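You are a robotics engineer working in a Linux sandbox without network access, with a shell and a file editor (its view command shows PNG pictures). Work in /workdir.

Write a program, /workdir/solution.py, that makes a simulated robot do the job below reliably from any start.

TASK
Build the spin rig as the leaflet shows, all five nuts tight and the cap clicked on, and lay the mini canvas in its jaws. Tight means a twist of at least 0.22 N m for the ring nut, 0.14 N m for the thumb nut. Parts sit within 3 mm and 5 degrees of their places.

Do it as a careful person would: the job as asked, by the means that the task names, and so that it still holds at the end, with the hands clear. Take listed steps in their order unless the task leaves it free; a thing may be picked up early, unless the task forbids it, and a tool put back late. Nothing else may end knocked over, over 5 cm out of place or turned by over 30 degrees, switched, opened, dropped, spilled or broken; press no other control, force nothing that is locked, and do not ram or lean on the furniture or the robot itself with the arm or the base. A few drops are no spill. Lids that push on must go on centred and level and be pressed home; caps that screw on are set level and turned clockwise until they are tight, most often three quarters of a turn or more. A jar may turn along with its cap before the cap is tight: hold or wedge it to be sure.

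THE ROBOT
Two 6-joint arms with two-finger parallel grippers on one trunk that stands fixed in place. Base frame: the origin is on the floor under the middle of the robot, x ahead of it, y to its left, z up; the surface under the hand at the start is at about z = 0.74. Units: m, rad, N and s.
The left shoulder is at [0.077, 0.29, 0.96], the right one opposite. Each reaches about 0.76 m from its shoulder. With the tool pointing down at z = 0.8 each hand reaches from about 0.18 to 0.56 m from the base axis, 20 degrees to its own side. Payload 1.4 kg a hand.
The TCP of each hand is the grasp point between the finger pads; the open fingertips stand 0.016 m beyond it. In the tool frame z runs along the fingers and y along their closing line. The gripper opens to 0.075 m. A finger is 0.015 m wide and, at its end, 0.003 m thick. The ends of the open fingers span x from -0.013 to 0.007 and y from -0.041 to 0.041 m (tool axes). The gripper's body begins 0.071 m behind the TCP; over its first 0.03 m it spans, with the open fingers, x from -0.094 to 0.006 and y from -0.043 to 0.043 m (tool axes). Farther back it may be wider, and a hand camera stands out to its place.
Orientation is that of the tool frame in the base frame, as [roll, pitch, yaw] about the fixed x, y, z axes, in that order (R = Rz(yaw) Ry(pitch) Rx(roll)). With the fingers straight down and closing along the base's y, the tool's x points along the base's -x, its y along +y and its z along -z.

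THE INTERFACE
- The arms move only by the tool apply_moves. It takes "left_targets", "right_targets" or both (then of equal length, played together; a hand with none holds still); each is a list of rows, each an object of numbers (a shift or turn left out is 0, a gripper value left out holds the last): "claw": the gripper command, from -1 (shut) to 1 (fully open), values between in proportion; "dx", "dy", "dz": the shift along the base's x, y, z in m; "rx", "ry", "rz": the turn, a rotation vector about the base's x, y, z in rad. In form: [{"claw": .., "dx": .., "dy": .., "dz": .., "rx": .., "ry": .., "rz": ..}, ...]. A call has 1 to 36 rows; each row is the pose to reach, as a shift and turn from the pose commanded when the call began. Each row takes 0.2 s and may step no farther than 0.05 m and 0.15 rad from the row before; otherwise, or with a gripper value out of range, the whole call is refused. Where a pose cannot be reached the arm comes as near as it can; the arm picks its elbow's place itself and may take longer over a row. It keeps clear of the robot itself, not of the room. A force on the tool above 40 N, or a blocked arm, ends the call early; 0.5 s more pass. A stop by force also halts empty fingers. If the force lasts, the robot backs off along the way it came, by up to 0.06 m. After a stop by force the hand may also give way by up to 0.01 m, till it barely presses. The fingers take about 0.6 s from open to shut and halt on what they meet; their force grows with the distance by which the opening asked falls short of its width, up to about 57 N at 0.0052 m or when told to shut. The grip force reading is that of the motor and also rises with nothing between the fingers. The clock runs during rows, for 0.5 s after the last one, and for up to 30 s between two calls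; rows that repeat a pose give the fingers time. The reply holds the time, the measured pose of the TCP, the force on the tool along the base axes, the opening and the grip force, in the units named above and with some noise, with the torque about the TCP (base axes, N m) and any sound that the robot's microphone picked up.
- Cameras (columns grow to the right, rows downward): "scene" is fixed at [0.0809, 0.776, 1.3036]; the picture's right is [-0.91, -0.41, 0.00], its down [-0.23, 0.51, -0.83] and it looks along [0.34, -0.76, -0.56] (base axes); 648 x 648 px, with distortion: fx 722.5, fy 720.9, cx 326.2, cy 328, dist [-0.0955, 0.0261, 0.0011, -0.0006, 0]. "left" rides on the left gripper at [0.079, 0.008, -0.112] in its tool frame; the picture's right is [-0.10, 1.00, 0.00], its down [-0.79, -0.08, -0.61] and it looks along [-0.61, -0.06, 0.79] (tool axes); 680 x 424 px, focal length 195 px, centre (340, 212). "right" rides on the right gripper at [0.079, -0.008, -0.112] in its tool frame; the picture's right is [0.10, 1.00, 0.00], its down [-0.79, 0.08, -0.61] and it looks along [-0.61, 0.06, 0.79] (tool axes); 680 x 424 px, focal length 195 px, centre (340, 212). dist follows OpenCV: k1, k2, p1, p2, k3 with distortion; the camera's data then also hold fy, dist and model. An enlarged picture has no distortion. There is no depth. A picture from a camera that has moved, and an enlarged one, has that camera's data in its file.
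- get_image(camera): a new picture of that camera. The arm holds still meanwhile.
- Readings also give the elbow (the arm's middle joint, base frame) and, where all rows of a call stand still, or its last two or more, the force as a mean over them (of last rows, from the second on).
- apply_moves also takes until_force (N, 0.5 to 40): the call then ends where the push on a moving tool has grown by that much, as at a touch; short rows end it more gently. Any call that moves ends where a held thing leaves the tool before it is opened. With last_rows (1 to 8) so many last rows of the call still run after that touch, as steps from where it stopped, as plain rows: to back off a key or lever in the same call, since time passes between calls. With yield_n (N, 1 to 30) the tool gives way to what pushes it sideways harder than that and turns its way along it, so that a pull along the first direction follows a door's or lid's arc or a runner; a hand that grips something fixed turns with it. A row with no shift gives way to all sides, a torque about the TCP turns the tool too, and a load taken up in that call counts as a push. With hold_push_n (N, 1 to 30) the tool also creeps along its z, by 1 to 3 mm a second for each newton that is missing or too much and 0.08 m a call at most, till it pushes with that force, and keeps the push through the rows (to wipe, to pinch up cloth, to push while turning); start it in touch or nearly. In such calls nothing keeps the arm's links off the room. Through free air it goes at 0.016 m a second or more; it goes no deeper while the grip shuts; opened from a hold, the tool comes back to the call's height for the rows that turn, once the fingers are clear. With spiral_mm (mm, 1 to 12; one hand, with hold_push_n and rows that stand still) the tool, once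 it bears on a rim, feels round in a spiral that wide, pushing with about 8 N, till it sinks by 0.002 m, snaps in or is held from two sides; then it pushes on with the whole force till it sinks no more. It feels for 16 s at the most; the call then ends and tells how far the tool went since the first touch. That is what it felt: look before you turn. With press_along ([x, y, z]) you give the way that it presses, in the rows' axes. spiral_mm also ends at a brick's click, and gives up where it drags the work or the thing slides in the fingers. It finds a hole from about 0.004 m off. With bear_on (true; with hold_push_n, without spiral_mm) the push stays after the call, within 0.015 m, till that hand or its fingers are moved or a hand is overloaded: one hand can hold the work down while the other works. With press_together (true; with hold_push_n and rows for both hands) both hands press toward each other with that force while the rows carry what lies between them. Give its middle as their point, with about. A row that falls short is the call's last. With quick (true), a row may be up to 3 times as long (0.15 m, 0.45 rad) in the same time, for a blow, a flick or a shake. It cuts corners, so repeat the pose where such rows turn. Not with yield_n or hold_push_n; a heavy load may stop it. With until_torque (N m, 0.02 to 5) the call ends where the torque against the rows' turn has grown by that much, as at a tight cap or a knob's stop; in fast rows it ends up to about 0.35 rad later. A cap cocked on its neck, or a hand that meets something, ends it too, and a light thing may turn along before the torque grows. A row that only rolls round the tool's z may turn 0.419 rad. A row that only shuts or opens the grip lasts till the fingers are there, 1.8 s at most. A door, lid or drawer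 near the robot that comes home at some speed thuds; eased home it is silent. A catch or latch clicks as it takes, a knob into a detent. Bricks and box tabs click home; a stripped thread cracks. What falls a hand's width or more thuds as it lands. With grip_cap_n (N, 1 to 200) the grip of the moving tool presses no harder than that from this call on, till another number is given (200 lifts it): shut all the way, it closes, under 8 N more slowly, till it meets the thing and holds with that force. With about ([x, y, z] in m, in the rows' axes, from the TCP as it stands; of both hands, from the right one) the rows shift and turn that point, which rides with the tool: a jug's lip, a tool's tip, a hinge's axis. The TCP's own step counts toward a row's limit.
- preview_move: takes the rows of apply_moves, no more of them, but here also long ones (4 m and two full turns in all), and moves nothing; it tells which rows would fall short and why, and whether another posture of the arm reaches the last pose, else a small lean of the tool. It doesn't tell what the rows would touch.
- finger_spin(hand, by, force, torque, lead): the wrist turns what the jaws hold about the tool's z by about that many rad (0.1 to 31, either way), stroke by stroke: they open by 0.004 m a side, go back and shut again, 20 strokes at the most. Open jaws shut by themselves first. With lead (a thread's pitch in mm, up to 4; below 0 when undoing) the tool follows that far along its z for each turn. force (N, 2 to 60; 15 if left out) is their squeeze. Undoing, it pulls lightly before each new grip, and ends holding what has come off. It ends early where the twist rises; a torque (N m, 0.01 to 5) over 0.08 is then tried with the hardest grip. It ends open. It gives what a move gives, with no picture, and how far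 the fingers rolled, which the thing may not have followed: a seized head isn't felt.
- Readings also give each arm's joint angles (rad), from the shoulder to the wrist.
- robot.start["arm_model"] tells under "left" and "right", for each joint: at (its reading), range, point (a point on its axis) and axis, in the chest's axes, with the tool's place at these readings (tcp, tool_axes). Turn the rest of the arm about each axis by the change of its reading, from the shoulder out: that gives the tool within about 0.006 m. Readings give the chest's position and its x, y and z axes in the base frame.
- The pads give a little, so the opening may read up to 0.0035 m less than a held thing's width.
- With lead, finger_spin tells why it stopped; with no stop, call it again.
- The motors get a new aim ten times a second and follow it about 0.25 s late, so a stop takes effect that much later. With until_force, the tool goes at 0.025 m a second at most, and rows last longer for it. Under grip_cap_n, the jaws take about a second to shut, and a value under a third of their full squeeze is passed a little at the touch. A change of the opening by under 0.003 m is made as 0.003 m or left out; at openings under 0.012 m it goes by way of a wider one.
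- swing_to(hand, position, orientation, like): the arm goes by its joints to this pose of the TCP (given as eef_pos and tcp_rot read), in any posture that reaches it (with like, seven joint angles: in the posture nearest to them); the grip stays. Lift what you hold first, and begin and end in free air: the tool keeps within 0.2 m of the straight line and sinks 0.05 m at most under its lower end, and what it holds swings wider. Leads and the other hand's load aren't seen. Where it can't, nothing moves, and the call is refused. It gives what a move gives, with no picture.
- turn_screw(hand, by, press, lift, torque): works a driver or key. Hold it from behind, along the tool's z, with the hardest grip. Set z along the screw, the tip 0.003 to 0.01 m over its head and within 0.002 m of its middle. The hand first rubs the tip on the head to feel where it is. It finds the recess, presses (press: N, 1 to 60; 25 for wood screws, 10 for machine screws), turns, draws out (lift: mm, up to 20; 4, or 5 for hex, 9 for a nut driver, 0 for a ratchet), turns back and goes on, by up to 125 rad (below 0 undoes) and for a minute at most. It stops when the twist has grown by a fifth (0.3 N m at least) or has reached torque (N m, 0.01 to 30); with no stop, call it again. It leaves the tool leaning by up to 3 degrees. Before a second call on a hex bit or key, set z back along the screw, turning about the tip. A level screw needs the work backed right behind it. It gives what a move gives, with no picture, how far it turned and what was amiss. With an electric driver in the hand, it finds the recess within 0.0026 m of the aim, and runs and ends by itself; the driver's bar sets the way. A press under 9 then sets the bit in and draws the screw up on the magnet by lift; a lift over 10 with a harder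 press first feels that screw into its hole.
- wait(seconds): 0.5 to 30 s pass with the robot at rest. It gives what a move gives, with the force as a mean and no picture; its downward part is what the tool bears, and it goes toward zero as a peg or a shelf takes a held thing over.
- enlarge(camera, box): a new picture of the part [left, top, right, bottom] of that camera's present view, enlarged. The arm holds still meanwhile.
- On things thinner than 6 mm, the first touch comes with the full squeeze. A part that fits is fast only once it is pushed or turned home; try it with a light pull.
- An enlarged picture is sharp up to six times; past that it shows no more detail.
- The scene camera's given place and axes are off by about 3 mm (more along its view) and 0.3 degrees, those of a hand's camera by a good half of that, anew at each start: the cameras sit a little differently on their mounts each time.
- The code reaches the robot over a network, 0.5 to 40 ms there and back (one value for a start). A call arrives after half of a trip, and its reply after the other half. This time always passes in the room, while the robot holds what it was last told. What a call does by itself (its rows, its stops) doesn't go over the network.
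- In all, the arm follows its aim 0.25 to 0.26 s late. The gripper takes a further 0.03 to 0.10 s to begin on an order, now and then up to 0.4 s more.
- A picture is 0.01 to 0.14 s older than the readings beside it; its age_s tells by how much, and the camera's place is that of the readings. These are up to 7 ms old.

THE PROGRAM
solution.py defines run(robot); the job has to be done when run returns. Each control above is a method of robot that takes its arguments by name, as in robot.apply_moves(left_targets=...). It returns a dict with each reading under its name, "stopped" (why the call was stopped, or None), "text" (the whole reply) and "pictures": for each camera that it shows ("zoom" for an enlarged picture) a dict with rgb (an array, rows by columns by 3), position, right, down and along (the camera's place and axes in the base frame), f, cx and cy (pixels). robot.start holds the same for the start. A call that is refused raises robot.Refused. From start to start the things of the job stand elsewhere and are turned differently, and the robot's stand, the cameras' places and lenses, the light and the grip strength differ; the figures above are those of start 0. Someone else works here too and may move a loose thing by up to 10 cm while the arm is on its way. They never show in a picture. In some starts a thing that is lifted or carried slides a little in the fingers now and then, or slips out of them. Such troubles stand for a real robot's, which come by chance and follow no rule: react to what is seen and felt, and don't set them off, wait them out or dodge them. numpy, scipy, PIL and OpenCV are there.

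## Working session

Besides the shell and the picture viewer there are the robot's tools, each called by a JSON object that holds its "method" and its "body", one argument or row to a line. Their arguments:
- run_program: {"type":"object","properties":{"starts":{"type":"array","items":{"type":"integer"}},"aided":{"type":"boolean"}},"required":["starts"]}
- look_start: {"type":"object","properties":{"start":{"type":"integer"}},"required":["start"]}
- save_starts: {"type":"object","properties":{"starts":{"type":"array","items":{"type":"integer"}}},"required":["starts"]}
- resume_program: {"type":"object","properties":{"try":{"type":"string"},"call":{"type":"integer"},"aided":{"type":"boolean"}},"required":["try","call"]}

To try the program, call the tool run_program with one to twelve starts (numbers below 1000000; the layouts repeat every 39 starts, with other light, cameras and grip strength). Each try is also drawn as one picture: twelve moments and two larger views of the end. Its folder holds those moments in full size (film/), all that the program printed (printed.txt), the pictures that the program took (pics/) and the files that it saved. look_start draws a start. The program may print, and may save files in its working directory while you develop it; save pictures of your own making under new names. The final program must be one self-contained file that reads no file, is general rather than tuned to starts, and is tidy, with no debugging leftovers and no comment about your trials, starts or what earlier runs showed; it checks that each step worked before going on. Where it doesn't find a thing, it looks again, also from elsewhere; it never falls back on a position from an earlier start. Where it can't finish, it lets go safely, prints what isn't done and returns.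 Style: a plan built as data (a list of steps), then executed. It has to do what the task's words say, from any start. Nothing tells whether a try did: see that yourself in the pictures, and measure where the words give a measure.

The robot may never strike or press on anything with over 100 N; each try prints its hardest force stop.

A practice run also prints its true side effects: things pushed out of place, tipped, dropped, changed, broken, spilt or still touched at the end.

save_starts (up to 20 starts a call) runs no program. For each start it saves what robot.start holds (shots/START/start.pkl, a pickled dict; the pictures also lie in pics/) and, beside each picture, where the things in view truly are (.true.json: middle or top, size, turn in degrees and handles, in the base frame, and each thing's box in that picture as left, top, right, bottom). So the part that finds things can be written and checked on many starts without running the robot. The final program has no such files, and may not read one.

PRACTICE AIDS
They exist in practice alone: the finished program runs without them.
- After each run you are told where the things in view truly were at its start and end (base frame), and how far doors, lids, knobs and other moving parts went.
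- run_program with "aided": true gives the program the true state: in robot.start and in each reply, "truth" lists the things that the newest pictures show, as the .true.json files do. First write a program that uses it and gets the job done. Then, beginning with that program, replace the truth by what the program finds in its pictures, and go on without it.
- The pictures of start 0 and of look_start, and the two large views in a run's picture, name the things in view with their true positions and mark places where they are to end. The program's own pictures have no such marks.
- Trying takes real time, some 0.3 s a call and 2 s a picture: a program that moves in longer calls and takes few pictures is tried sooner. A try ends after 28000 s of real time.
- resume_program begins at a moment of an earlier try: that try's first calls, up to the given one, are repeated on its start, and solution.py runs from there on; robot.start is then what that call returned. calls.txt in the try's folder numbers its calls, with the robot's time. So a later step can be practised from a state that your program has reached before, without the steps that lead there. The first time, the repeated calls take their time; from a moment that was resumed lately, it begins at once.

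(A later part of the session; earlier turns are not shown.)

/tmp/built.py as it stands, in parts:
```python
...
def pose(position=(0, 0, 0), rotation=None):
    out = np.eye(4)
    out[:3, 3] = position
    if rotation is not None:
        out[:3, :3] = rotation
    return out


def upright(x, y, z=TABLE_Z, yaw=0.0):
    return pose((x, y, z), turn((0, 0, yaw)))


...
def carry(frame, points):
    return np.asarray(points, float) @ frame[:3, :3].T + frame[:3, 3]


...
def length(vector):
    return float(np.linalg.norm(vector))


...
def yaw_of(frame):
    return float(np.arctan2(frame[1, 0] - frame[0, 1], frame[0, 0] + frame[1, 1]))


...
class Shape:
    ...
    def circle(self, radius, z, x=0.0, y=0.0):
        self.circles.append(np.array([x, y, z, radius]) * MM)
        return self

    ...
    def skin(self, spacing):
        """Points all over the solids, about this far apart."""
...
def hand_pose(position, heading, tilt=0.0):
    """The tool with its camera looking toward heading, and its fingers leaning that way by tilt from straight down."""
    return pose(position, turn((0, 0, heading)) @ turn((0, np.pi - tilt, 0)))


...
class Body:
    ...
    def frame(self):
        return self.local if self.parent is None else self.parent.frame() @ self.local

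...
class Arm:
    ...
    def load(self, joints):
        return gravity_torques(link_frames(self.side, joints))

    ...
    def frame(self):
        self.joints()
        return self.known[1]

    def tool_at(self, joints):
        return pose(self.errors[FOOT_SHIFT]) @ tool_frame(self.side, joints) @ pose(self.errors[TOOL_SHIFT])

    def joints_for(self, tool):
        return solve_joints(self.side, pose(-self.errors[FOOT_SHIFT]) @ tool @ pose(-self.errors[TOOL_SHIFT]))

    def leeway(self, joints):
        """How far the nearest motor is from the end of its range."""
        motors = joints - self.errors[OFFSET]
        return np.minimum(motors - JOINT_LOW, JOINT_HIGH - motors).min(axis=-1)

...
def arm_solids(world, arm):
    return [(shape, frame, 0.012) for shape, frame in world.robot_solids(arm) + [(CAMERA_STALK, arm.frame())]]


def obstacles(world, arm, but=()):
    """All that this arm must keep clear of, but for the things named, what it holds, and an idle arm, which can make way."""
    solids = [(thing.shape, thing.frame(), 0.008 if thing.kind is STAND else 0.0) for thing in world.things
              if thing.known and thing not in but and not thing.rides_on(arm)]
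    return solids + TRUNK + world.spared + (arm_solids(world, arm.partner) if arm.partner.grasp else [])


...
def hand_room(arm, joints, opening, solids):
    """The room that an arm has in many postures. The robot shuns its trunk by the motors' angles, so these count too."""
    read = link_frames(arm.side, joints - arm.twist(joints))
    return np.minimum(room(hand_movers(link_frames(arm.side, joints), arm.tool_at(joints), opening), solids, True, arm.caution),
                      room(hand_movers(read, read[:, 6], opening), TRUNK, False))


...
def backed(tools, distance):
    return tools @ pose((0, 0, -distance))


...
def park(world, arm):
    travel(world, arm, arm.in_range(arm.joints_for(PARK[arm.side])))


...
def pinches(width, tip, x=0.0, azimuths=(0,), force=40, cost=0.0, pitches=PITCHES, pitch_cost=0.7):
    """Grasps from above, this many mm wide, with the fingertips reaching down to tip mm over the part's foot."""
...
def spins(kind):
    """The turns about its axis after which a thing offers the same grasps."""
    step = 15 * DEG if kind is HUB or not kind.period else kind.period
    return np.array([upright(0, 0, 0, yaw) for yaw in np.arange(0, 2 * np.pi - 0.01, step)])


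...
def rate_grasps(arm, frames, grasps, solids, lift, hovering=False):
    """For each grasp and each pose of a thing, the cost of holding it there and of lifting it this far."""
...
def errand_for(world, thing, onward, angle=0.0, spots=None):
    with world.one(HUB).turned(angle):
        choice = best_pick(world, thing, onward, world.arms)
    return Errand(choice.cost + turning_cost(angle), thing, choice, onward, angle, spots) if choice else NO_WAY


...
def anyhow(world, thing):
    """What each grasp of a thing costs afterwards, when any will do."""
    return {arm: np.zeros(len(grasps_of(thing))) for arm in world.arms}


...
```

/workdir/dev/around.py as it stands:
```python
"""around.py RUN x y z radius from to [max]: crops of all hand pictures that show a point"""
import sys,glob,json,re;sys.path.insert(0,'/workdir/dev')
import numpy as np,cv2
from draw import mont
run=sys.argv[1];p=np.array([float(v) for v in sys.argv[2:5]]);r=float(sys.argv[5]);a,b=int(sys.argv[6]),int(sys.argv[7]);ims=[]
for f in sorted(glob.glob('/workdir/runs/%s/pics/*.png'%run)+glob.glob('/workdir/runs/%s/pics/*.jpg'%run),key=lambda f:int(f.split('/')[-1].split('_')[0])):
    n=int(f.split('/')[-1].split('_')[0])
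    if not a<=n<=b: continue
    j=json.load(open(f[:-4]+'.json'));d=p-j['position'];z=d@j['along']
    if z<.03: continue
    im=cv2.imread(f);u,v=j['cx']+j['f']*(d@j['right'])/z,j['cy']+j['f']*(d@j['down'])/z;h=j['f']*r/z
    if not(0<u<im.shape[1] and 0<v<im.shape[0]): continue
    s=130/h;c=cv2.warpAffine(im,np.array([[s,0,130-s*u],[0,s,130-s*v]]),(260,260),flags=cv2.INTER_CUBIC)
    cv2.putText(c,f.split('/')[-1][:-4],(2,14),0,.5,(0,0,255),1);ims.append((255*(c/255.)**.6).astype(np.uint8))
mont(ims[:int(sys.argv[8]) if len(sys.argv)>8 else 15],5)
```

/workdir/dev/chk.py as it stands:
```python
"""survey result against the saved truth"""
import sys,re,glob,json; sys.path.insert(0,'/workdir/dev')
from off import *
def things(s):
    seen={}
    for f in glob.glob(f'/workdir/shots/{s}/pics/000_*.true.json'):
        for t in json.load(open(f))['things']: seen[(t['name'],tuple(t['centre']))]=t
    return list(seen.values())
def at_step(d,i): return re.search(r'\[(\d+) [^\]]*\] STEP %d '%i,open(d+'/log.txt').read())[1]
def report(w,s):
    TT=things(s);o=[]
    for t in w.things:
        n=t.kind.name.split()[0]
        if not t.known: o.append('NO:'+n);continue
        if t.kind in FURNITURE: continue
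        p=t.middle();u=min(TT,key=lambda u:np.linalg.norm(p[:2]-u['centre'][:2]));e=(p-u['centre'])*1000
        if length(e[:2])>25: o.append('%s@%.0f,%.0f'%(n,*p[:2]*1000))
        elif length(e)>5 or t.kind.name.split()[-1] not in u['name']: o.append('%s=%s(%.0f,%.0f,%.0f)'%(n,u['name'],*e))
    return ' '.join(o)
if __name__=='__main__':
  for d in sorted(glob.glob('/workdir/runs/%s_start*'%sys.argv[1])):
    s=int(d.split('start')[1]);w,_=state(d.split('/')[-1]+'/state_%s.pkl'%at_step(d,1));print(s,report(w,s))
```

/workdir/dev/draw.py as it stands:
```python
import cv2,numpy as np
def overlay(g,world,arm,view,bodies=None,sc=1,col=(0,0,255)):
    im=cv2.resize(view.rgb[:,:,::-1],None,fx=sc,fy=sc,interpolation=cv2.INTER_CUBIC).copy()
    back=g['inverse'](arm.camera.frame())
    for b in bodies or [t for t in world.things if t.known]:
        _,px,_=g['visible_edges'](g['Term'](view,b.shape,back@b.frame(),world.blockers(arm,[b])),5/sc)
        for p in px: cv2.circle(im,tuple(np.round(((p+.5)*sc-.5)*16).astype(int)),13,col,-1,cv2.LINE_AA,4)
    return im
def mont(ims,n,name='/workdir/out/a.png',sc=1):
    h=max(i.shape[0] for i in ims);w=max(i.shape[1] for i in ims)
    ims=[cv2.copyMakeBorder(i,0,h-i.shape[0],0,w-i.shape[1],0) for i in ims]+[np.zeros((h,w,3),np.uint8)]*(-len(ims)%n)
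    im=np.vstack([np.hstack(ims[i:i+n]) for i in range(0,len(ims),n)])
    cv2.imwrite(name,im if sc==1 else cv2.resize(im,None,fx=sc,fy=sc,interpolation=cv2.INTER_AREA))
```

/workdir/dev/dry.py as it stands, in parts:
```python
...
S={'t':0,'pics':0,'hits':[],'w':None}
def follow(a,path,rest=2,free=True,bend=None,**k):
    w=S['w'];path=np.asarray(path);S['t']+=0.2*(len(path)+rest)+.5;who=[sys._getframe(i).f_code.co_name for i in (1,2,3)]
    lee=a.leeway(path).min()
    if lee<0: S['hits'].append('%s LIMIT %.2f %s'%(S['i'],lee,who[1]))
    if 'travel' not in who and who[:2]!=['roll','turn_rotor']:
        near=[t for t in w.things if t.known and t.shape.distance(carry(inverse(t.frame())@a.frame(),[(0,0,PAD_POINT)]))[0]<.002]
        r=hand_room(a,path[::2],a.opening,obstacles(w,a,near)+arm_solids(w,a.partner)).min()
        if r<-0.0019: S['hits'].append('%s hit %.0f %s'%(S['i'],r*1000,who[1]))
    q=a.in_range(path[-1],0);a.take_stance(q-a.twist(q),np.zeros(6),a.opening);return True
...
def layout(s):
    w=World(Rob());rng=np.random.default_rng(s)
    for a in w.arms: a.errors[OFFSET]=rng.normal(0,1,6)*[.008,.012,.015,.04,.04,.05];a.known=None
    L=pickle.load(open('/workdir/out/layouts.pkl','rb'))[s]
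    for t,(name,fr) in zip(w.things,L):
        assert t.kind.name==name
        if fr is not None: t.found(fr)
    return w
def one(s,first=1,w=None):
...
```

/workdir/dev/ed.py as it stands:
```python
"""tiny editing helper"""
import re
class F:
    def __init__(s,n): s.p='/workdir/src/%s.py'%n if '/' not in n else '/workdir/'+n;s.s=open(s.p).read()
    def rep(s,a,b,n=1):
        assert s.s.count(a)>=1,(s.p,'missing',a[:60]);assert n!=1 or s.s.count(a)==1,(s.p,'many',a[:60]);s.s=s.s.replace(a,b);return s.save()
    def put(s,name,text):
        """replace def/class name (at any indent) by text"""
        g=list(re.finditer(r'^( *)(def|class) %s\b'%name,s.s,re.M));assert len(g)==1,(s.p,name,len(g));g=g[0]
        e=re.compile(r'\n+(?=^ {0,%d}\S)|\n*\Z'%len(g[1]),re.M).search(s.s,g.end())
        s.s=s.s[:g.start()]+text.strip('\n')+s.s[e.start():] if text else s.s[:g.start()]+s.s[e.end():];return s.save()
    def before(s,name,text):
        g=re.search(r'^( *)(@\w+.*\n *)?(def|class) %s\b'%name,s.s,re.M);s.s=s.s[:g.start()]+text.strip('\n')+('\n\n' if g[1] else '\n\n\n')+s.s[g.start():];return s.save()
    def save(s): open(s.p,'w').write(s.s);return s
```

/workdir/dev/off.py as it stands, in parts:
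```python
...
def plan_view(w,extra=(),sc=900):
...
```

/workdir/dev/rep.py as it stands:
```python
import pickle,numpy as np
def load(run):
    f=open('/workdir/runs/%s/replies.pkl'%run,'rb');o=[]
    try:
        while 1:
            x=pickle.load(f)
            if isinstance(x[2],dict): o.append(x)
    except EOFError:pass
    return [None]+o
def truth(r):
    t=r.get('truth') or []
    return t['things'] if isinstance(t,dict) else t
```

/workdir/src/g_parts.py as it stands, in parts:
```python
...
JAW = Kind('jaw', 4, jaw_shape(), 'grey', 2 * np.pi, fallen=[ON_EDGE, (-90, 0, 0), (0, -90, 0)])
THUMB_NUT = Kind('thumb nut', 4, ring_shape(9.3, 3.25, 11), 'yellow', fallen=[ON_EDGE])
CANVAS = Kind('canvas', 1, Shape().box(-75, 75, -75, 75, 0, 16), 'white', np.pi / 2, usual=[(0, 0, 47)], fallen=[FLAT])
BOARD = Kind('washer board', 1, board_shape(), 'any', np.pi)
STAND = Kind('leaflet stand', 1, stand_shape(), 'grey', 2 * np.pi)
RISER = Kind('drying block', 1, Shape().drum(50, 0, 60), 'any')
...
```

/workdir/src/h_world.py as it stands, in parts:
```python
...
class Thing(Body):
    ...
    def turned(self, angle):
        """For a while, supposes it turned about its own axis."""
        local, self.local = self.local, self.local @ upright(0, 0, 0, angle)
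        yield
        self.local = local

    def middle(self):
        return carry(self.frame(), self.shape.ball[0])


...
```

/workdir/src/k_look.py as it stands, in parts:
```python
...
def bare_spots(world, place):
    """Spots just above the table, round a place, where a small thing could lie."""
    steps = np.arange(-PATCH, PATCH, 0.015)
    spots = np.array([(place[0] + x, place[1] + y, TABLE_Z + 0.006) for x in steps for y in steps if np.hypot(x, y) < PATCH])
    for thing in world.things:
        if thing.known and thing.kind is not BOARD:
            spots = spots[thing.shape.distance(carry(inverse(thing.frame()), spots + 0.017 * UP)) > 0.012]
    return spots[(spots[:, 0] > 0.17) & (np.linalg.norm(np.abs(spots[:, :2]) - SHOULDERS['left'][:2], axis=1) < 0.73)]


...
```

```bash
cd /workdir && sed -n 50,90p src/d_robot.py && grep -n "def hand_pose" -A6 src/*.py && cat > /tmp/t3.py <<'E'
import sys; sys.path.insert(0,'/workdir/dev')
from dry import *
from draw import mont
from collections import Counter
P='/workdir/out/layouts.pkl';L=pickle.load(open(P,'rb'));TR=pickle.load(open('/workdir/out/truths2.pkl','rb'))
def fix(s,name,near,fr):
    for i,(n,f) in enumerate(L[s]):
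        if n==name and (f is None or length(f[:2,3]-near)<.04): L[s][i]=(n,fr)
print([t for t in TR[17] if abs(t['centre'][0]-.66)<.005 and 'jaw' in t['name']],[t for t in TR[20] if abs(t['centre'][0]-.71)<.005])
for s in (17,20):
  w=layout(s)
  for j in w.all(JAW): 
    u=min(TR[s],key=lambda u:length(j.middle()[:2]-u['centre'][:2]));print(s,(j.middle()-u['centre']).round(3),round(yaw_of(j.frame())/DEG),u.get('turn_deg',u.get('yaw')))
E
python /tmp/t3.py
```

```text
def gravity_torques(frames):
    """Roughly what each joint bears, in N m."""
    torques = np.zeros(frames.shape[:-3] + (6,))
    for link, weight, along in LINK_LOADS:
        middle = frames[..., link, :3, 3] + along * frames[..., link, :3, 2]
        for joint in range(1, link + 1):
            moment = np.cross(middle - frames[..., joint, :3, 3], -weight * UP)
            torques[..., joint] += np.sum(moment * frames[..., joint, :3, JOINT_AXES[joint]], axis=-1)
    return torques


def hand_pose(position, heading, tilt=0.0):
    """The tool with its camera looking toward heading, and its fingers leaning that way by tilt from straight down."""
    return pose(position, turn((0, 0, heading)) @ turn((0, np.pi - tilt, 0)))


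def finger_shape(sign):
    """One finger in tool axes, its pad at y = 0."""
    levels = ((16, -5, 5.5, 3), (-11, -25, 6.5, 8.5), (-55, -60, 7.5, 27))
    shape = Shape()
    for pair in zip(levels, levels[1:]):
        shape.hull([(x, sign * y, z) for z, x0, x1, thick in pair for x in (x0, x1) for y in (0, thick)])
    for a, b in (((-4.8, 0, 16), (-34.8, 0, -24)), ((5.5, 0, 15.6), (-4.8, 0, 16)),
                 ((5.5, 2.8, 15.9), (5.5, 7.9, -10.8)), ((5.5, 7.9, -10.8), (5.5, 13.3, -21.5))):
        shape.line(np.multiply(a, (1, sign, 1)), np.multiply(b, (1, sign, 1)))
    return shape


FINGERS = {sign: finger_shape(sign) for sign in (-1, 1)}
FINGER_ROOTS = {sign: Shape().block(-95, 8, 0, sign * 28, -71, -55) for sign in (-1, 1)}
PALM = Shape().block(-92, 2, -50, 50, -95, -58).drum(31, -200, -95, -44).block(-100, -70, -16, 16, -132, -95)
CAMERA_STALK = Shape().block(-15, 70, -14, 14, -133, -113).block(68, 106, -22, 22, -142, -103)
ARM_LINKS = {1: Shape().block(-38, 38, -42, 42, 20, 300),
             2: Shape().hull([(x, y, z) for z, x0 in ((-40, -95), (285, -38)) for x in (x0, 38) for y in (-42, 42)]),
             3: Shape().block(-82, 36, -36, 36, -35, 108)}
PLATFORM = Shape().block(-75, 167, -437, 437, 788, 855).drum(45, 855, 1500)
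PEDESTALS = Shape().drum(68, 855, 1060, 60, 300).drum(68, 855, 1060, 60, -300)
src/d_robot.py:61:def hand_pose(position, heading, tilt=0.0):
src/d_robot.py-62-    """The tool with its camera looking toward heading, and its fingers leaning that way by tilt from straight down."""
src/d_robot.py-63-    return pose(position, turn((0, 0, heading)) @ turn((0, np.pi - tilt, 0)))
src/d_robot.py-64-
src/d_robot.py-65-
src/d_robot.py-66-def finger_shape(sign):
src/d_robot.py-67-    """One finger in tool axes, its pad at y = 0."""
[{'name': 'canvas jaw', 'centre': [0.66, -0.272, 0.76], 'size': [0.063, 0.022, 0.04], 'yaw': -61.0, 'tilt': 0, 'foot_top_z': [0.74, 0.78]}] [{'name': 'canvas jaw', 'centre': [0.71, -0.23, 0.76], 'size': [0.063, 0.022, 0.04], 'yaw': 58.0, 'tilt': 0, 'foot_top_z': [0.74, 0.78]}]
17 [ 0. -0. -0.] -76 -75.0
17 [ 0. -0. -0.] -123 -122.0
17 [ 0. -0.  0.] 9 10.0
17 [ 0.1  0.1 -0. ] 100 -94.0
20 [-0.  0.  0.] 77 77.0
20 [-0.  0. -0.] 84 83.0
20 [-0.  0. -0.] 14 14.0
20 [-0.1 -0.  -0. ] -81 -75.0
```

```bash
cd /workdir && cat > /tmp/t3.py <<'E'
import sys; sys.path.insert(0,'/workdir/dev')
from dry import *
from draw import mont
from collections import Counter
P='/workdir/out/layouts.pkl';L=pickle.load(open(P,'rb'))
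def fix(s,name,near,fr):
    for i,(n,f) in enumerate(L[s]):
        if n==name and (f is None or length(f[:2,3]-near)<.04): L[s][i]=(n,fr)
fix(17,'jaw',(.644,.493),upright(.658,-.270,TABLE_Z,-62*DEG))
fix(20,'jaw',(.566,.340),upright(.706,-.217,TABLE_Z,59*DEG))
fix(10,'thumb nut',(.682,-.553),upright(.161,.444,TABLE_Z,0))
fix(24,'leaflet stand',(0,0),upright(.648-.085,.035,TABLE_Z,0))
pickle.dump(L,open(P,'wb'))
ims=[]
for s in (10,11,17,18,20,30):
    w=layout(s);S['w']=w;S['i']=0
    for a in w.arms: park(w,a)
    o=[]
    for t in w.things:
        if t.known and t.kind in GRASPS:
            cs=[]
            for c in (1,.2):
                for a in w.arms: a.caution=c
                cs.append(errand_for(w,t,anyhow(w,t)).cost)
                if cs[0]<3: break
            if cs[0]>3: o.append('%s@%.0f,%.0f %s'%(t.kind.name,*t.middle()[:2]*1000,np.round(cs,1)))
    print(s,o);im=plan_view(w,sc=520);cv2.putText(im,str(s),(5,25),0,1,(0,0,255),2);ims.append(im)
mont(ims,2)
E
python /tmp/t3.py
```

```text
10 ['thumb nut@175,319 [4.9 4.9]']
11 ['ring nut@764,-257 [inf inf]', 'thumb nut@709,429 [inf inf]']
17 ['thumb nut@716,351 [inf inf]']
18 ['thumb nut@599,517 [inf inf]']
20 []
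30 ['thumb nut@687,36 [inf inf]']
```

View /workdir/out/a.png

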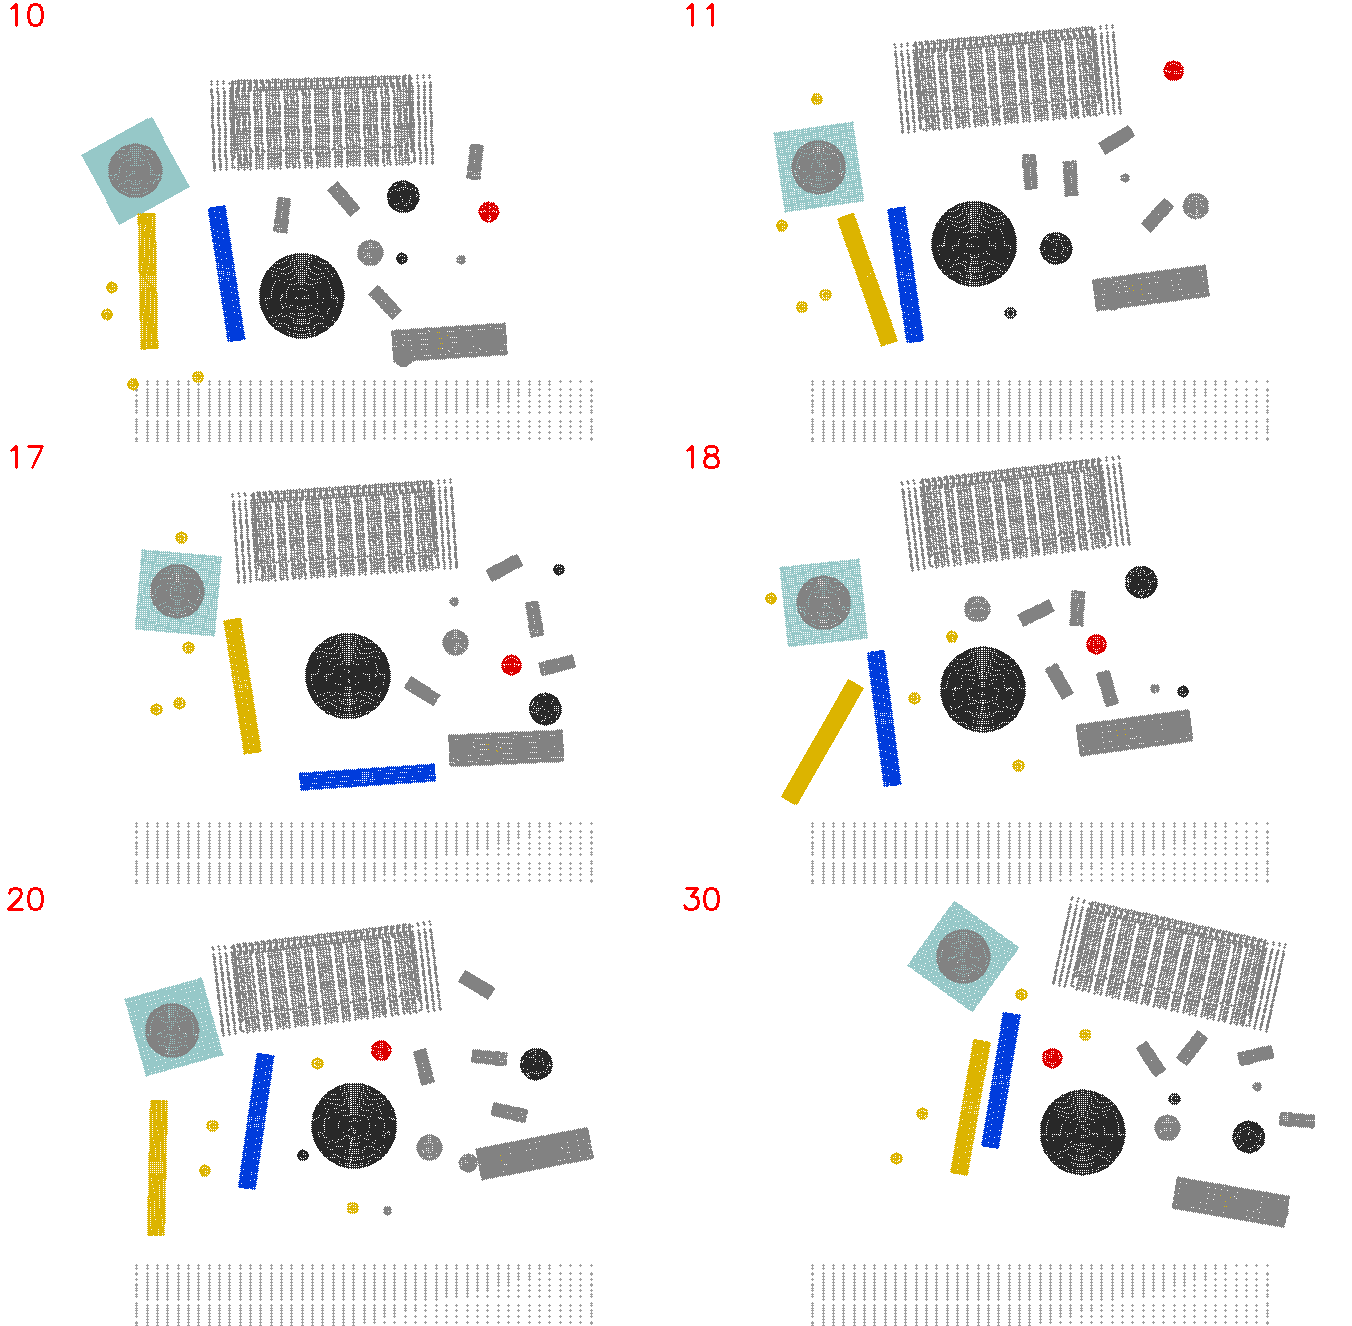

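```bash
cd /workdir && cat > /tmp/t4.py <<'E'
import sys; sys.path.insert(0,'/workdir/dev')
from dry import *
from collections import Counter
for s,p in ((11,(.709,.429)),(17,(.716,.351)),(18,(.599,.517)),(30,(.687,.036)),(11,(.764,-.257))):
    w=layout(s);S['w']=w;S['i']=0
    for a in w.arms: park(w,a);a.caution=.45
    for k in BARS+(JAW,)*(s!=11): 
        for t in w.all(k): t.known=False
    t=min(w.things,key=lambda t:length(t.middle()[:2]-p));c=w.one(CANVAS)
    print(s,t.kind.name,[(a.side,dict(Counter(why(w,a,t.frame()@sp@g.tool,g.width+.012) for g in GRASPS[t.kind] for sp in spins(t.kind)))) for a in w.arms])
    if t.kind is RING_NUT: continue
    o=[]
    for ang in range(0,90,15):
        with c.turned(ang*DEG): o.append(errand_for(w,t,anyhow(w,t)).cost)
    c.known=False;n=errand_for(w,t,anyhow(w,t)).cost;w.one(RISER).known=False
    print('   turned',np.round(o,1),'no canvas',n,'no block',errand_for(w,t,anyhow(w,t)).cost)
E
python /tmp/t4.py; ls runs/059_start*/film | head -20; grep -l "STEP 23" runs/059*/log.txt
```

```text
11 thumb nut [('left', {'j3': 147, 'j6': 68, 'j4': 16, 'palm-canvas': 9}), ('right', {'j3': 150, 'j6': 66, 'j4': 24})]
   turned [inf inf inf inf inf inf] no canvas inf no block 1.36175943949164
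17 thumb nut [('left', {'j3': 139, 'j6': 66, 'j4': 25, 'palm-canvas': 9, 'wrist-leaflet stand': 1}), ('right', {'j3': 154, 'j6': 72, 'j4': 14})]
   turned [inf inf inf inf inf inf] no canvas inf no block 1.320080250947733
18 thumb nut [('left', {'j3': 112, 'j6': 72, 'j4': 22, 'fing-canvas': 7, 'cam-canvas': 3, 'palm-canvas': 22, 'cam-floor': 2}), ('right', {'j3': 170, 'j6': 69, 'j4': 1})]
   turned [inf inf inf inf inf inf] no canvas 1.0399730449818734 no block 1.0119315694941302
30 thumb nut [('left', {'j3': 148, 'j6': 72, 'j4': 16, 'cam-floor': 3, 'palm-canvas': 1}), ('right', {'j3': 159, 'j6': 71, 'j4': 10})]
   turned [inf inf inf inf inf inf] no canvas inf no block inf
11 ring nut [('left', {'j3': 160, 'j6': 67, 'j4': 13}), ('right', {'j3': 149, 'j6': 64, 'j4': 27})]
runs/059_start10/film:
00_0s.png
01_90s.png
02_174s.png
03_307s.png
04_484s.png
05_738s.png
06_1015s.png
07_1393s.png
08_1715s.png
09_2112s.png
10_2472s.png
11_2980s.png

runs/059_start11/film:
00_0s.png
01_28s.png
02_90s.png
03_157s.png
04_196s.png
runs/059_start12/log.txt
runs/059_start15/log.txt
runs/059_start19/log.txt
```

```bash
cd /workdir && python - <<'E'
import sys; sys.path.insert(0,'/workdir/dev')
import rep,glob,collections
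c=collections.Counter()
for d in glob.glob('/workdir/runs/059_start1[259]'):
    seen={}
    for x in rep.load(d.split('/')[-1])[1:]:
        for t in rep.truth(x[2]):
            if t['name'] not in seen or ('block' in t['name'] and t['centre']!=seen[t['name']]['centre']):
                seen[t['name']]=t
                if not any(k in t['name'] for k in ('washer','bar','jaw','nut','hub','cage','bush','sleeve','base')): print(d[-7:],t)
E
ls runs/059_start12/pics | tail -3; ls runs/059_start12
```

```text
start15 {'name': 'mini canvas', 'centre': [0.659, 0.419, 0.795], 'size': [0.15, 0.15, 0.016], 'yaw': -65.0, 'tilt': 0, 'foot_top_z': [0.787, 0.803]}
start12 {'name': 'mini canvas', 'centre': [0.629, 0.302, 0.795], 'size': [0.15, 0.15, 0.016], 'yaw': -70.0, 'tilt': 0, 'foot_top_z': [0.787, 0.803]}
start19 {'name': 'mini canvas', 'centre': [0.66, 0.33, 0.795], 'size': [0.15, 0.15, 0.016], 'yaw': -50.0, 'tilt': 0, 'foot_top_z': [0.787, 0.803]}
994_zoom.png
999_zoom.json
999_zoom.png
calls.txt
film
film.png
lags.txt
log.txt
ov
pics
printed.txt
replies.pkl
solution.py
src
start.pkl
state_0.pkl
state_1082.pkl
state_1116.pkl
state_1239.pkl
state_1262.pkl
state_133.pkl
state_1392.pkl
state_1426.pkl
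state_172.pkl
state_211.pkl
state_246.pkl
state_28.pkl
state_284.pkl
state_333.pkl
state_365.pkl
state_402.pkl
state_523.pkl
state_529.pkl
state_534.pkl
state_575.pkl
state_608.pkl
state_647.pkl
state_66.pkl
state_684.pkl
state_712.pkl
state_738.pkl
state_881.pkl
state_910.pkl
state_97.pkl
```

```bash
cd /workdir && python dev/around.py 059_start12 0.629 0.302 0.78 0.12 1390 1500 15; cp out/a.png out/b.png; python -c "
import cv2,numpy as np
a=cv2.imread('/workdir/out/b.png');f=cv2.imread('/workdir/runs/059_start12/film.png');print(f.shape)
f=f[int(f.shape[0]*.58):];f=cv2.resize(f,None,fx=a.shape[1]/f.shape[1],fy=a.shape[1]/f.shape[1])[:,:a.shape[1]]
cv2.imwrite('/workdir/out/a.png',np.vstack([a[:,:f.shape[1]],f]))"
```

```text
(1000, 1280, 3)
```

View /workdir/out/a.png

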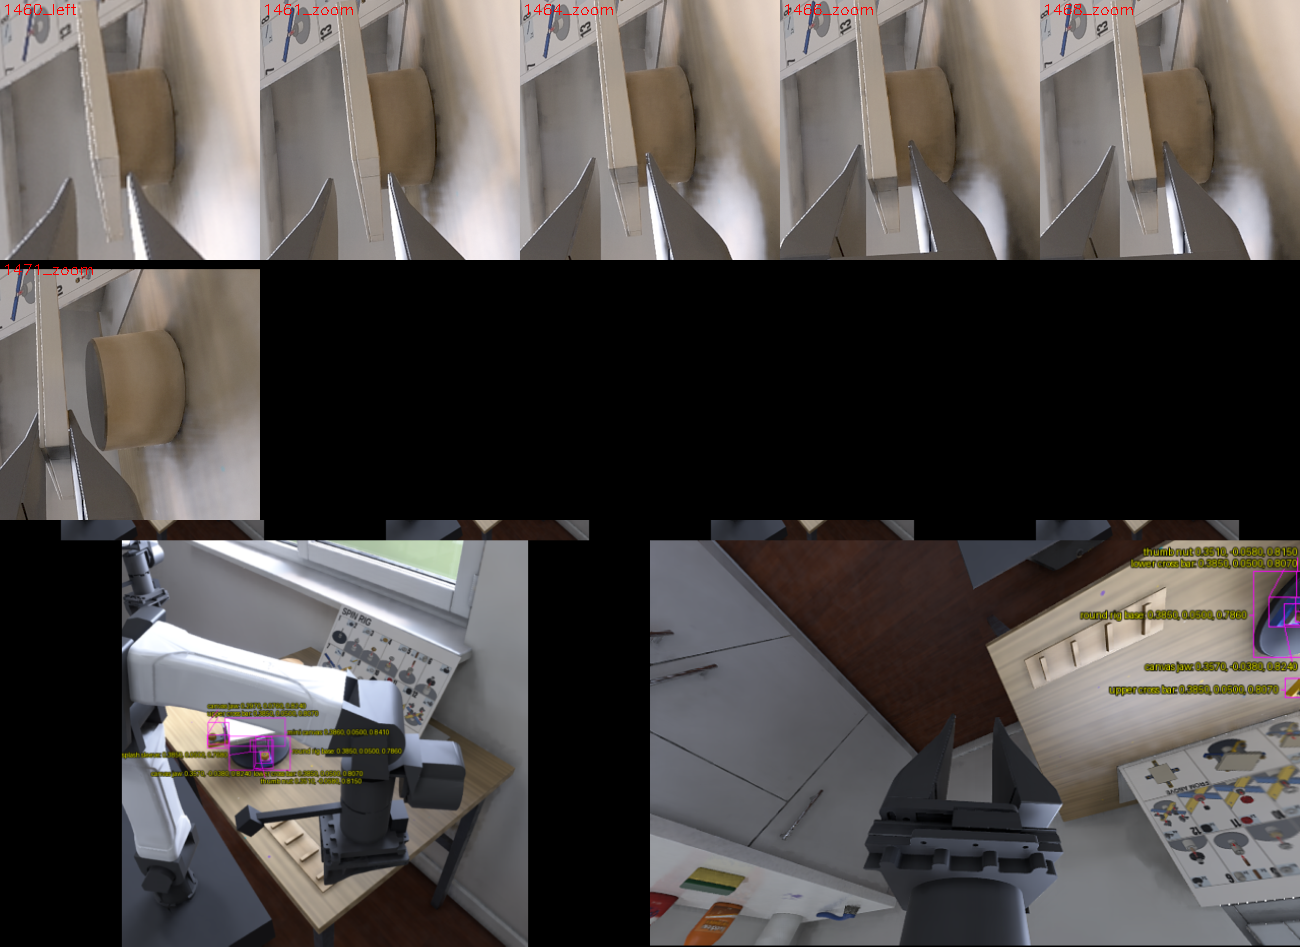

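```bash
cd /workdir && cat > /tmp/t5.py <<'E'
import sys; sys.path.insert(0,'/workdir/dev')
from dry import *
from draw import mont
from multiprocessing import Pool
def f(a):
    s,p=a
    w=layout(s);S['w']=w;S['i']=0
    for a in w.arms: a.errors[OFFSET]=0;park(w,a);a.caution=.45
    for k in BARS+(JAW,)*(s!=11): 
        for t in w.all(k): t.known=False
    t=min(w.things,key=lambda t:length(t.middle()[:2]-p));arm=w.arms[p[1]<0];sol=obstacles(w,arm,[t])
    az=np.arctan2(*(np.array(p)-SHOULDERS[arm.side][:2])[::-1])
    G=np.array([g.tool for g in pinches(19.6,2.5,0,az/DEG+np.arange(-120,121,10),pitches=(0,10,20,26,32,38,42,45,48,51,54))])
    R=np.array([hand_pose((0,0,0),az+h*DEG,ti*DEG)@upright(0,0,0,r*DEG) for h in range(-75,76,15) for ti in (25,35,45,55,65,75) for r in (0,45,-45,70,-70,90,-90,110,-110,140,-140)])
    R=np.array([pose((0,0,.003-carry(x,FINGERTIP-(0,0,.016))[:,2].min()))@backed(x,.016) for x in R])
    im=np.full((420,420,3),255,np.uint8);px=lambda q:(int(210-(q[1]-p[1])*1400),int(150-(q[0]-p[0])*1400))
    for u in w.things:
        if u.known:
            for q in carry(u.frame(),u.shape.skin(.006)): cv2.circle(im,px(q),1,(150,150,150),-1)
    for dx in np.arange(-.15,.07,.015):
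        for dy in np.arange(-.135,.14,.015):
            at=pose((p[0]+dx,p[1]+dy,TABLE_Z));ok=[]
            for T,op in ((G,.0316),(R,0)):
                q=arm.joints_for(at@T);q=q[arm.leeway(q)>.03];ok.append(int((hand_room(arm,q,op,sol)>0).sum()) if len(q) else 0)
                if ok[0]: break
            cv2.circle(im,px(at[:2,3]),5 if ok[-1]>3 else 3,(0,170,0) if ok[0] else (255,100,0) if ok[1] else (0,0,255),-1)
    cv2.circle(im,px(p),14,(0,0,0),2);cv2.putText(im,str(s),(5,25),0,1,(0,0,255),2);return im
mont(Pool(2).map(f,((11,(.709,.429)),(17,(.716,.351)),(18,(.599,.517)),(30,(.687,.036)),(11,(.764,-.257))),1),3)
E
time python /tmp/t5.py
```

```text
real	0m51.925s
user	1m38.262s
sys	0m2.455s
```

View /workdir/out/a.png

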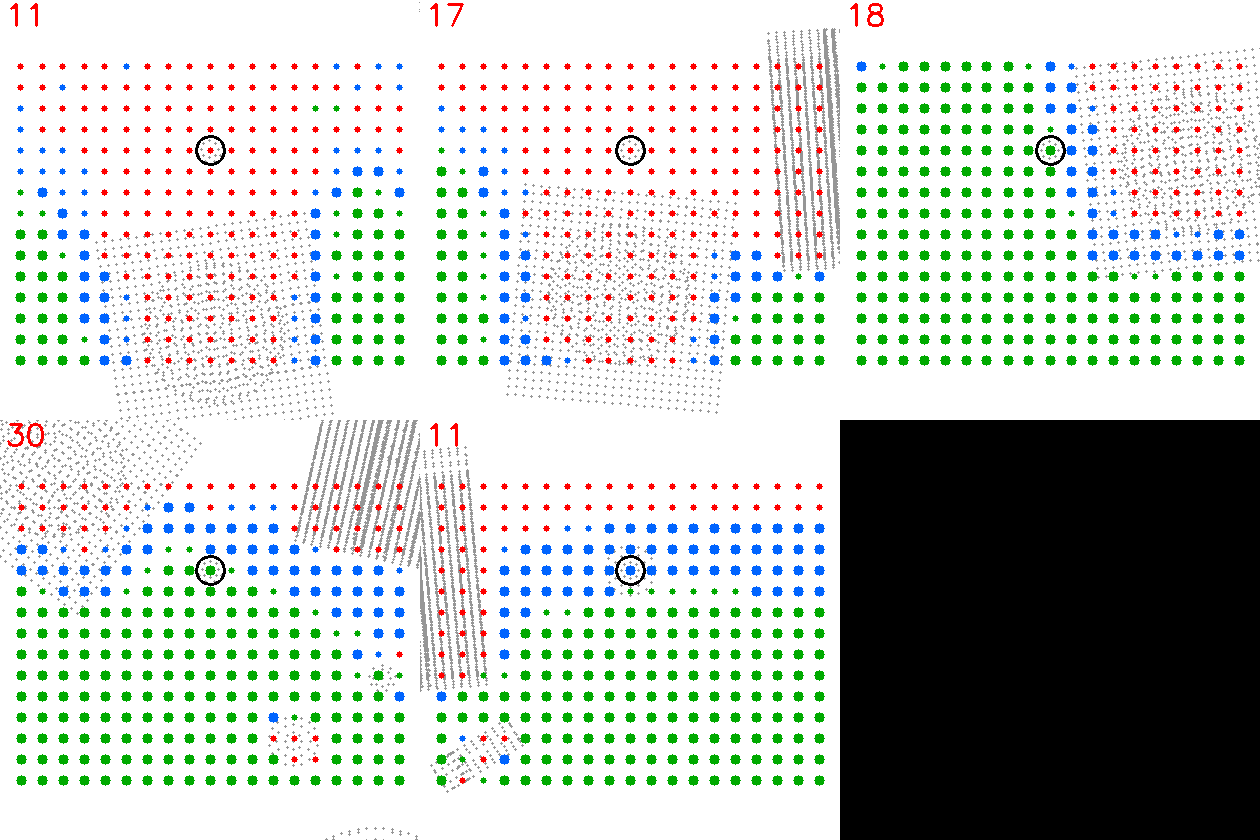

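```bash
cd /workdir && cat > /tmp/t6.py <<'E'
import sys; sys.path.insert(0,'/workdir/dev')
from dry import *
for s,p in ((18,(.599,.517)),(30,(.687,.036)),(29,(.604,.424))):
    w=layout(s);S['w']=w;S['i']=0
    for k in BARS+(JAW,)*(s!=11): 
        for t in w.all(k): t.known=False
    t=min(w.things,key=lambda t:length(t.middle()[:2]-p));arm=w.arms[0];park(w,arm)
    az=np.arctan2(*(np.array(p)-SHOULDERS[arm.side][:2])[::-1]);A=np.arange(-100,101,5)
    for c in (1,.45):
        arm.caution=c;print(s,c,arm.errors[OFFSET].round(3))
        for pi in (10,20,25,30,34,38,42,45,48,51,54):
            G=pinches(19.6,2.5,0,az/DEG+A,pitches=(pi,));r=rate_grasps(arm,pose(t.frame()[:3,3])[None],G,obstacles(w,arm),.015)[:,0]
            if r.min()<99: print('   ',pi,{int(a):round(float(x),1) for a,x in zip(A,r) if x<99})
E
python /tmp/t6.py | cut -c1-200
```

```text
18 1 [-0.  -0.   0.  -0.   0.1  0. ]
    42 {-65: 1.3, -60: 1.0}
    45 {-65: 0.9, -60: 0.7, -55: 0.8}
    48 {-65: 0.9, -60: 0.8, -55: 0.7, -50: 0.8}
18 0.45 [-0.  -0.   0.  -0.   0.1  0. ]
    42 {-65: 1.3, -60: 1.0}
    45 {-65: 0.9, -60: 0.7, -55: 0.8}
    48 {-65: 0.8, -60: 0.6, -55: 0.5, -50: 0.8}
30 1 [ 0.   0.  -0.  -0.  -0.   0.1]
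    48 {-15: 0.9, -10: 0.9, -5: 0.8, 0: 0.8, 5: 0.8, 10: 0.9, 15: 0.9, 20: 1.2}
30 0.45 [ 0.   0.  -0.  -0.  -0.   0.1]
    48 {-15: 0.8, -10: 0.7, -5: 0.7, 0: 0.7, 5: 0.7, 10: 0.7, 15: 0.8, 20: 1.1}
29 1 [-0.  0. -0. -0.  0. -0.]
    42 {-70: 0.8, -65: 1.2}
    45 {-70: 0.8, -65: 0.6, -60: 1.0}
    48 {-70: 0.9, -65: 0.7, -60: 0.7, -55: 1.0}
29 0.45 [-0.  0. -0. -0.  0. -0.]
    42 {-70: 0.8, -65: 1.2}
    45 {-70: 0.8, -65: 0.6, -60: 1.0}
    48 {-70: 0.8, -65: 0.6, -60: 0.5, -55: 1.0}
```

```bash
cd /workdir && sed -i 's/^PITCHES = .*/PITCHES = (0, 10, -10, 20, -20, 30, -30, 38, 44, 48, 51)/' src/l_grasp.py && python - <<'E'
import sys;sys.path.insert(0,'/workdir/dev')
from ed import *
f=F('dev/dry.py')
f.rep("S['hits'].append('%s hit %.0f %s'%(S['i'],r*1000,who[1]))","S['hits'].append('%s hit %.0f %s %s'%(S['i'],r*1000,who[1],{why(w,a,a.tool_at(q),a.opening,obstacles(w,a,near)+arm_solids(w,a.partner)) for q in path[::2]}))")
E
time python dev/dry.py 18 30 10 20
```

```text
18 OK 1385s pics 359 cpu 90 s8 t12 t17 t19 t21 |  | 22 hit -8 let_go {'fing-canvas', 'ok'}
30 OK 1335s pics 341 cpu 73 t12 t18 t21 |  | 22 hit -5 let_go {'fing-canvas', 'ok'}
10 OK 1346s pics 341 cpu 122 t12 t19 t21 t22 |  | 
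20 OK 1418s pics 360 cpu 89 t12 t17 t21 |  | 22 hit -8 let_go {'fing-canvas', 'ok'}
real	3m16.774s
user	6m10.110s
sys	0m3.881s
```

```bash
cd /workdir && sed -i 's/spots\[:, 0\] > 0.17)/spots[:, 0] > 0.15)/' src/k_look.py && cat dev/full.sh dev/guard.py && sed -n 1,200p dev/hooks.py | grep -n "CAP_S\|abort" ; rm -f /tmp/abort; bash dev/full.sh; cat solution.py; df -h /workdir | tail -1; du -sh runs
```

```text
#!/bin/bash
# usage: full.sh [last plan index]  -> dev solution that runs the plan from the start
cat > /workdir/solution.py <<EOT
import sys; sys.path.insert(0,'/workdir/dev')
import hooks
m=hooks.module()
def run(robot):
    R=hooks.install(m,robot);w=m.World(R)
    try: m.execute(w,m.PLAN[:${1}])
    except Exception: m.LOG('CRASH',hooks.tb());m.CHECKPOINT(w)
    m.LOG('END')
EOT
"""watches a batch and ends it early: guard.py RUN  (creates /tmp/abort or /tmp/abort_<dir>)"""
import sys,glob,time,os,re,collections
run=sys.argv[1];t0=time.time();done={}
for f in glob.glob('/tmp/abort*'): os.remove(f)
out=open('/tmp/guard.txt','w',buffering=1)
while time.time()-t0<6*3600:
    time.sleep(30);st={}
    for d in glob.glob('/workdir/runs/%s_start*'%run):
        try: L=open(d+'/log.txt').read().splitlines()
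        except OSError: continue
        i=0;tr=collections.Counter()
        for l in L:
            g=re.search(r'\] STEP (\d+)',l)
            if g: i=int(g[1])
            if '] TROUBLE' in l and 'NoRoom' not in l or '] CRASH' in l: tr[i]+=1
            if '] FAILED' in l: tr[i]+=3
        end=bool(L) and L[-1].endswith('END');st[d]=(i,tr,end)
        if end: done.setdefault(d,time.time())
    if not st: continue
    print('%.0f'%((time.time()-t0)/60),' '.join('%s:%d%s'%(d.split('start')[-1],i,'E' if e else '') for d,(i,_,e) in sorted(st.items())),os.popen("free -m|awk 'NR==2{print $3}'").read().strip(),file=out)
    live=[d for d in st if not st[d][2]]
    if not live: break
    bad=collections.Counter(i for _,tr,_ in st.values() for i,n in tr.items() if n>=3)
    if bad and max(bad.values())>=6: open('/tmp/abort','w');print('abort: common',bad,file=out)
    if len(st)>8 and len(live)<=2 and time.time()-max(done.values())>600 and all(st[d][0]<21 for d in live): open('/tmp/abort','w');print('abort: stragglers',file=out)
12:T0=time.time();CAP_S=[3*3600]
20:            if time.time()-T0>CAP_S[0] or os.path.exists('/tmp/abort'): raise TimeUp()
import sys; sys.path.insert(0,'/workdir/dev')
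import hooks
m=hooks.module()
def run(robot):
    R=hooks.install(m,robot);w=m.World(R)
    try: m.execute(w,m.PLAN[:])
    except Exception: m.LOG('CRASH',hooks.tb());m.CHECKPOINT(w)
    m.LOG('END')
/dev/vda        252G   14G   68G  17% /
12G	runs
```

```bash
cd /workdir; (nohup python dev/guard.py 062 >/dev/null 2>&1 &); sleep 1; echo ok
```

```text
ok
```

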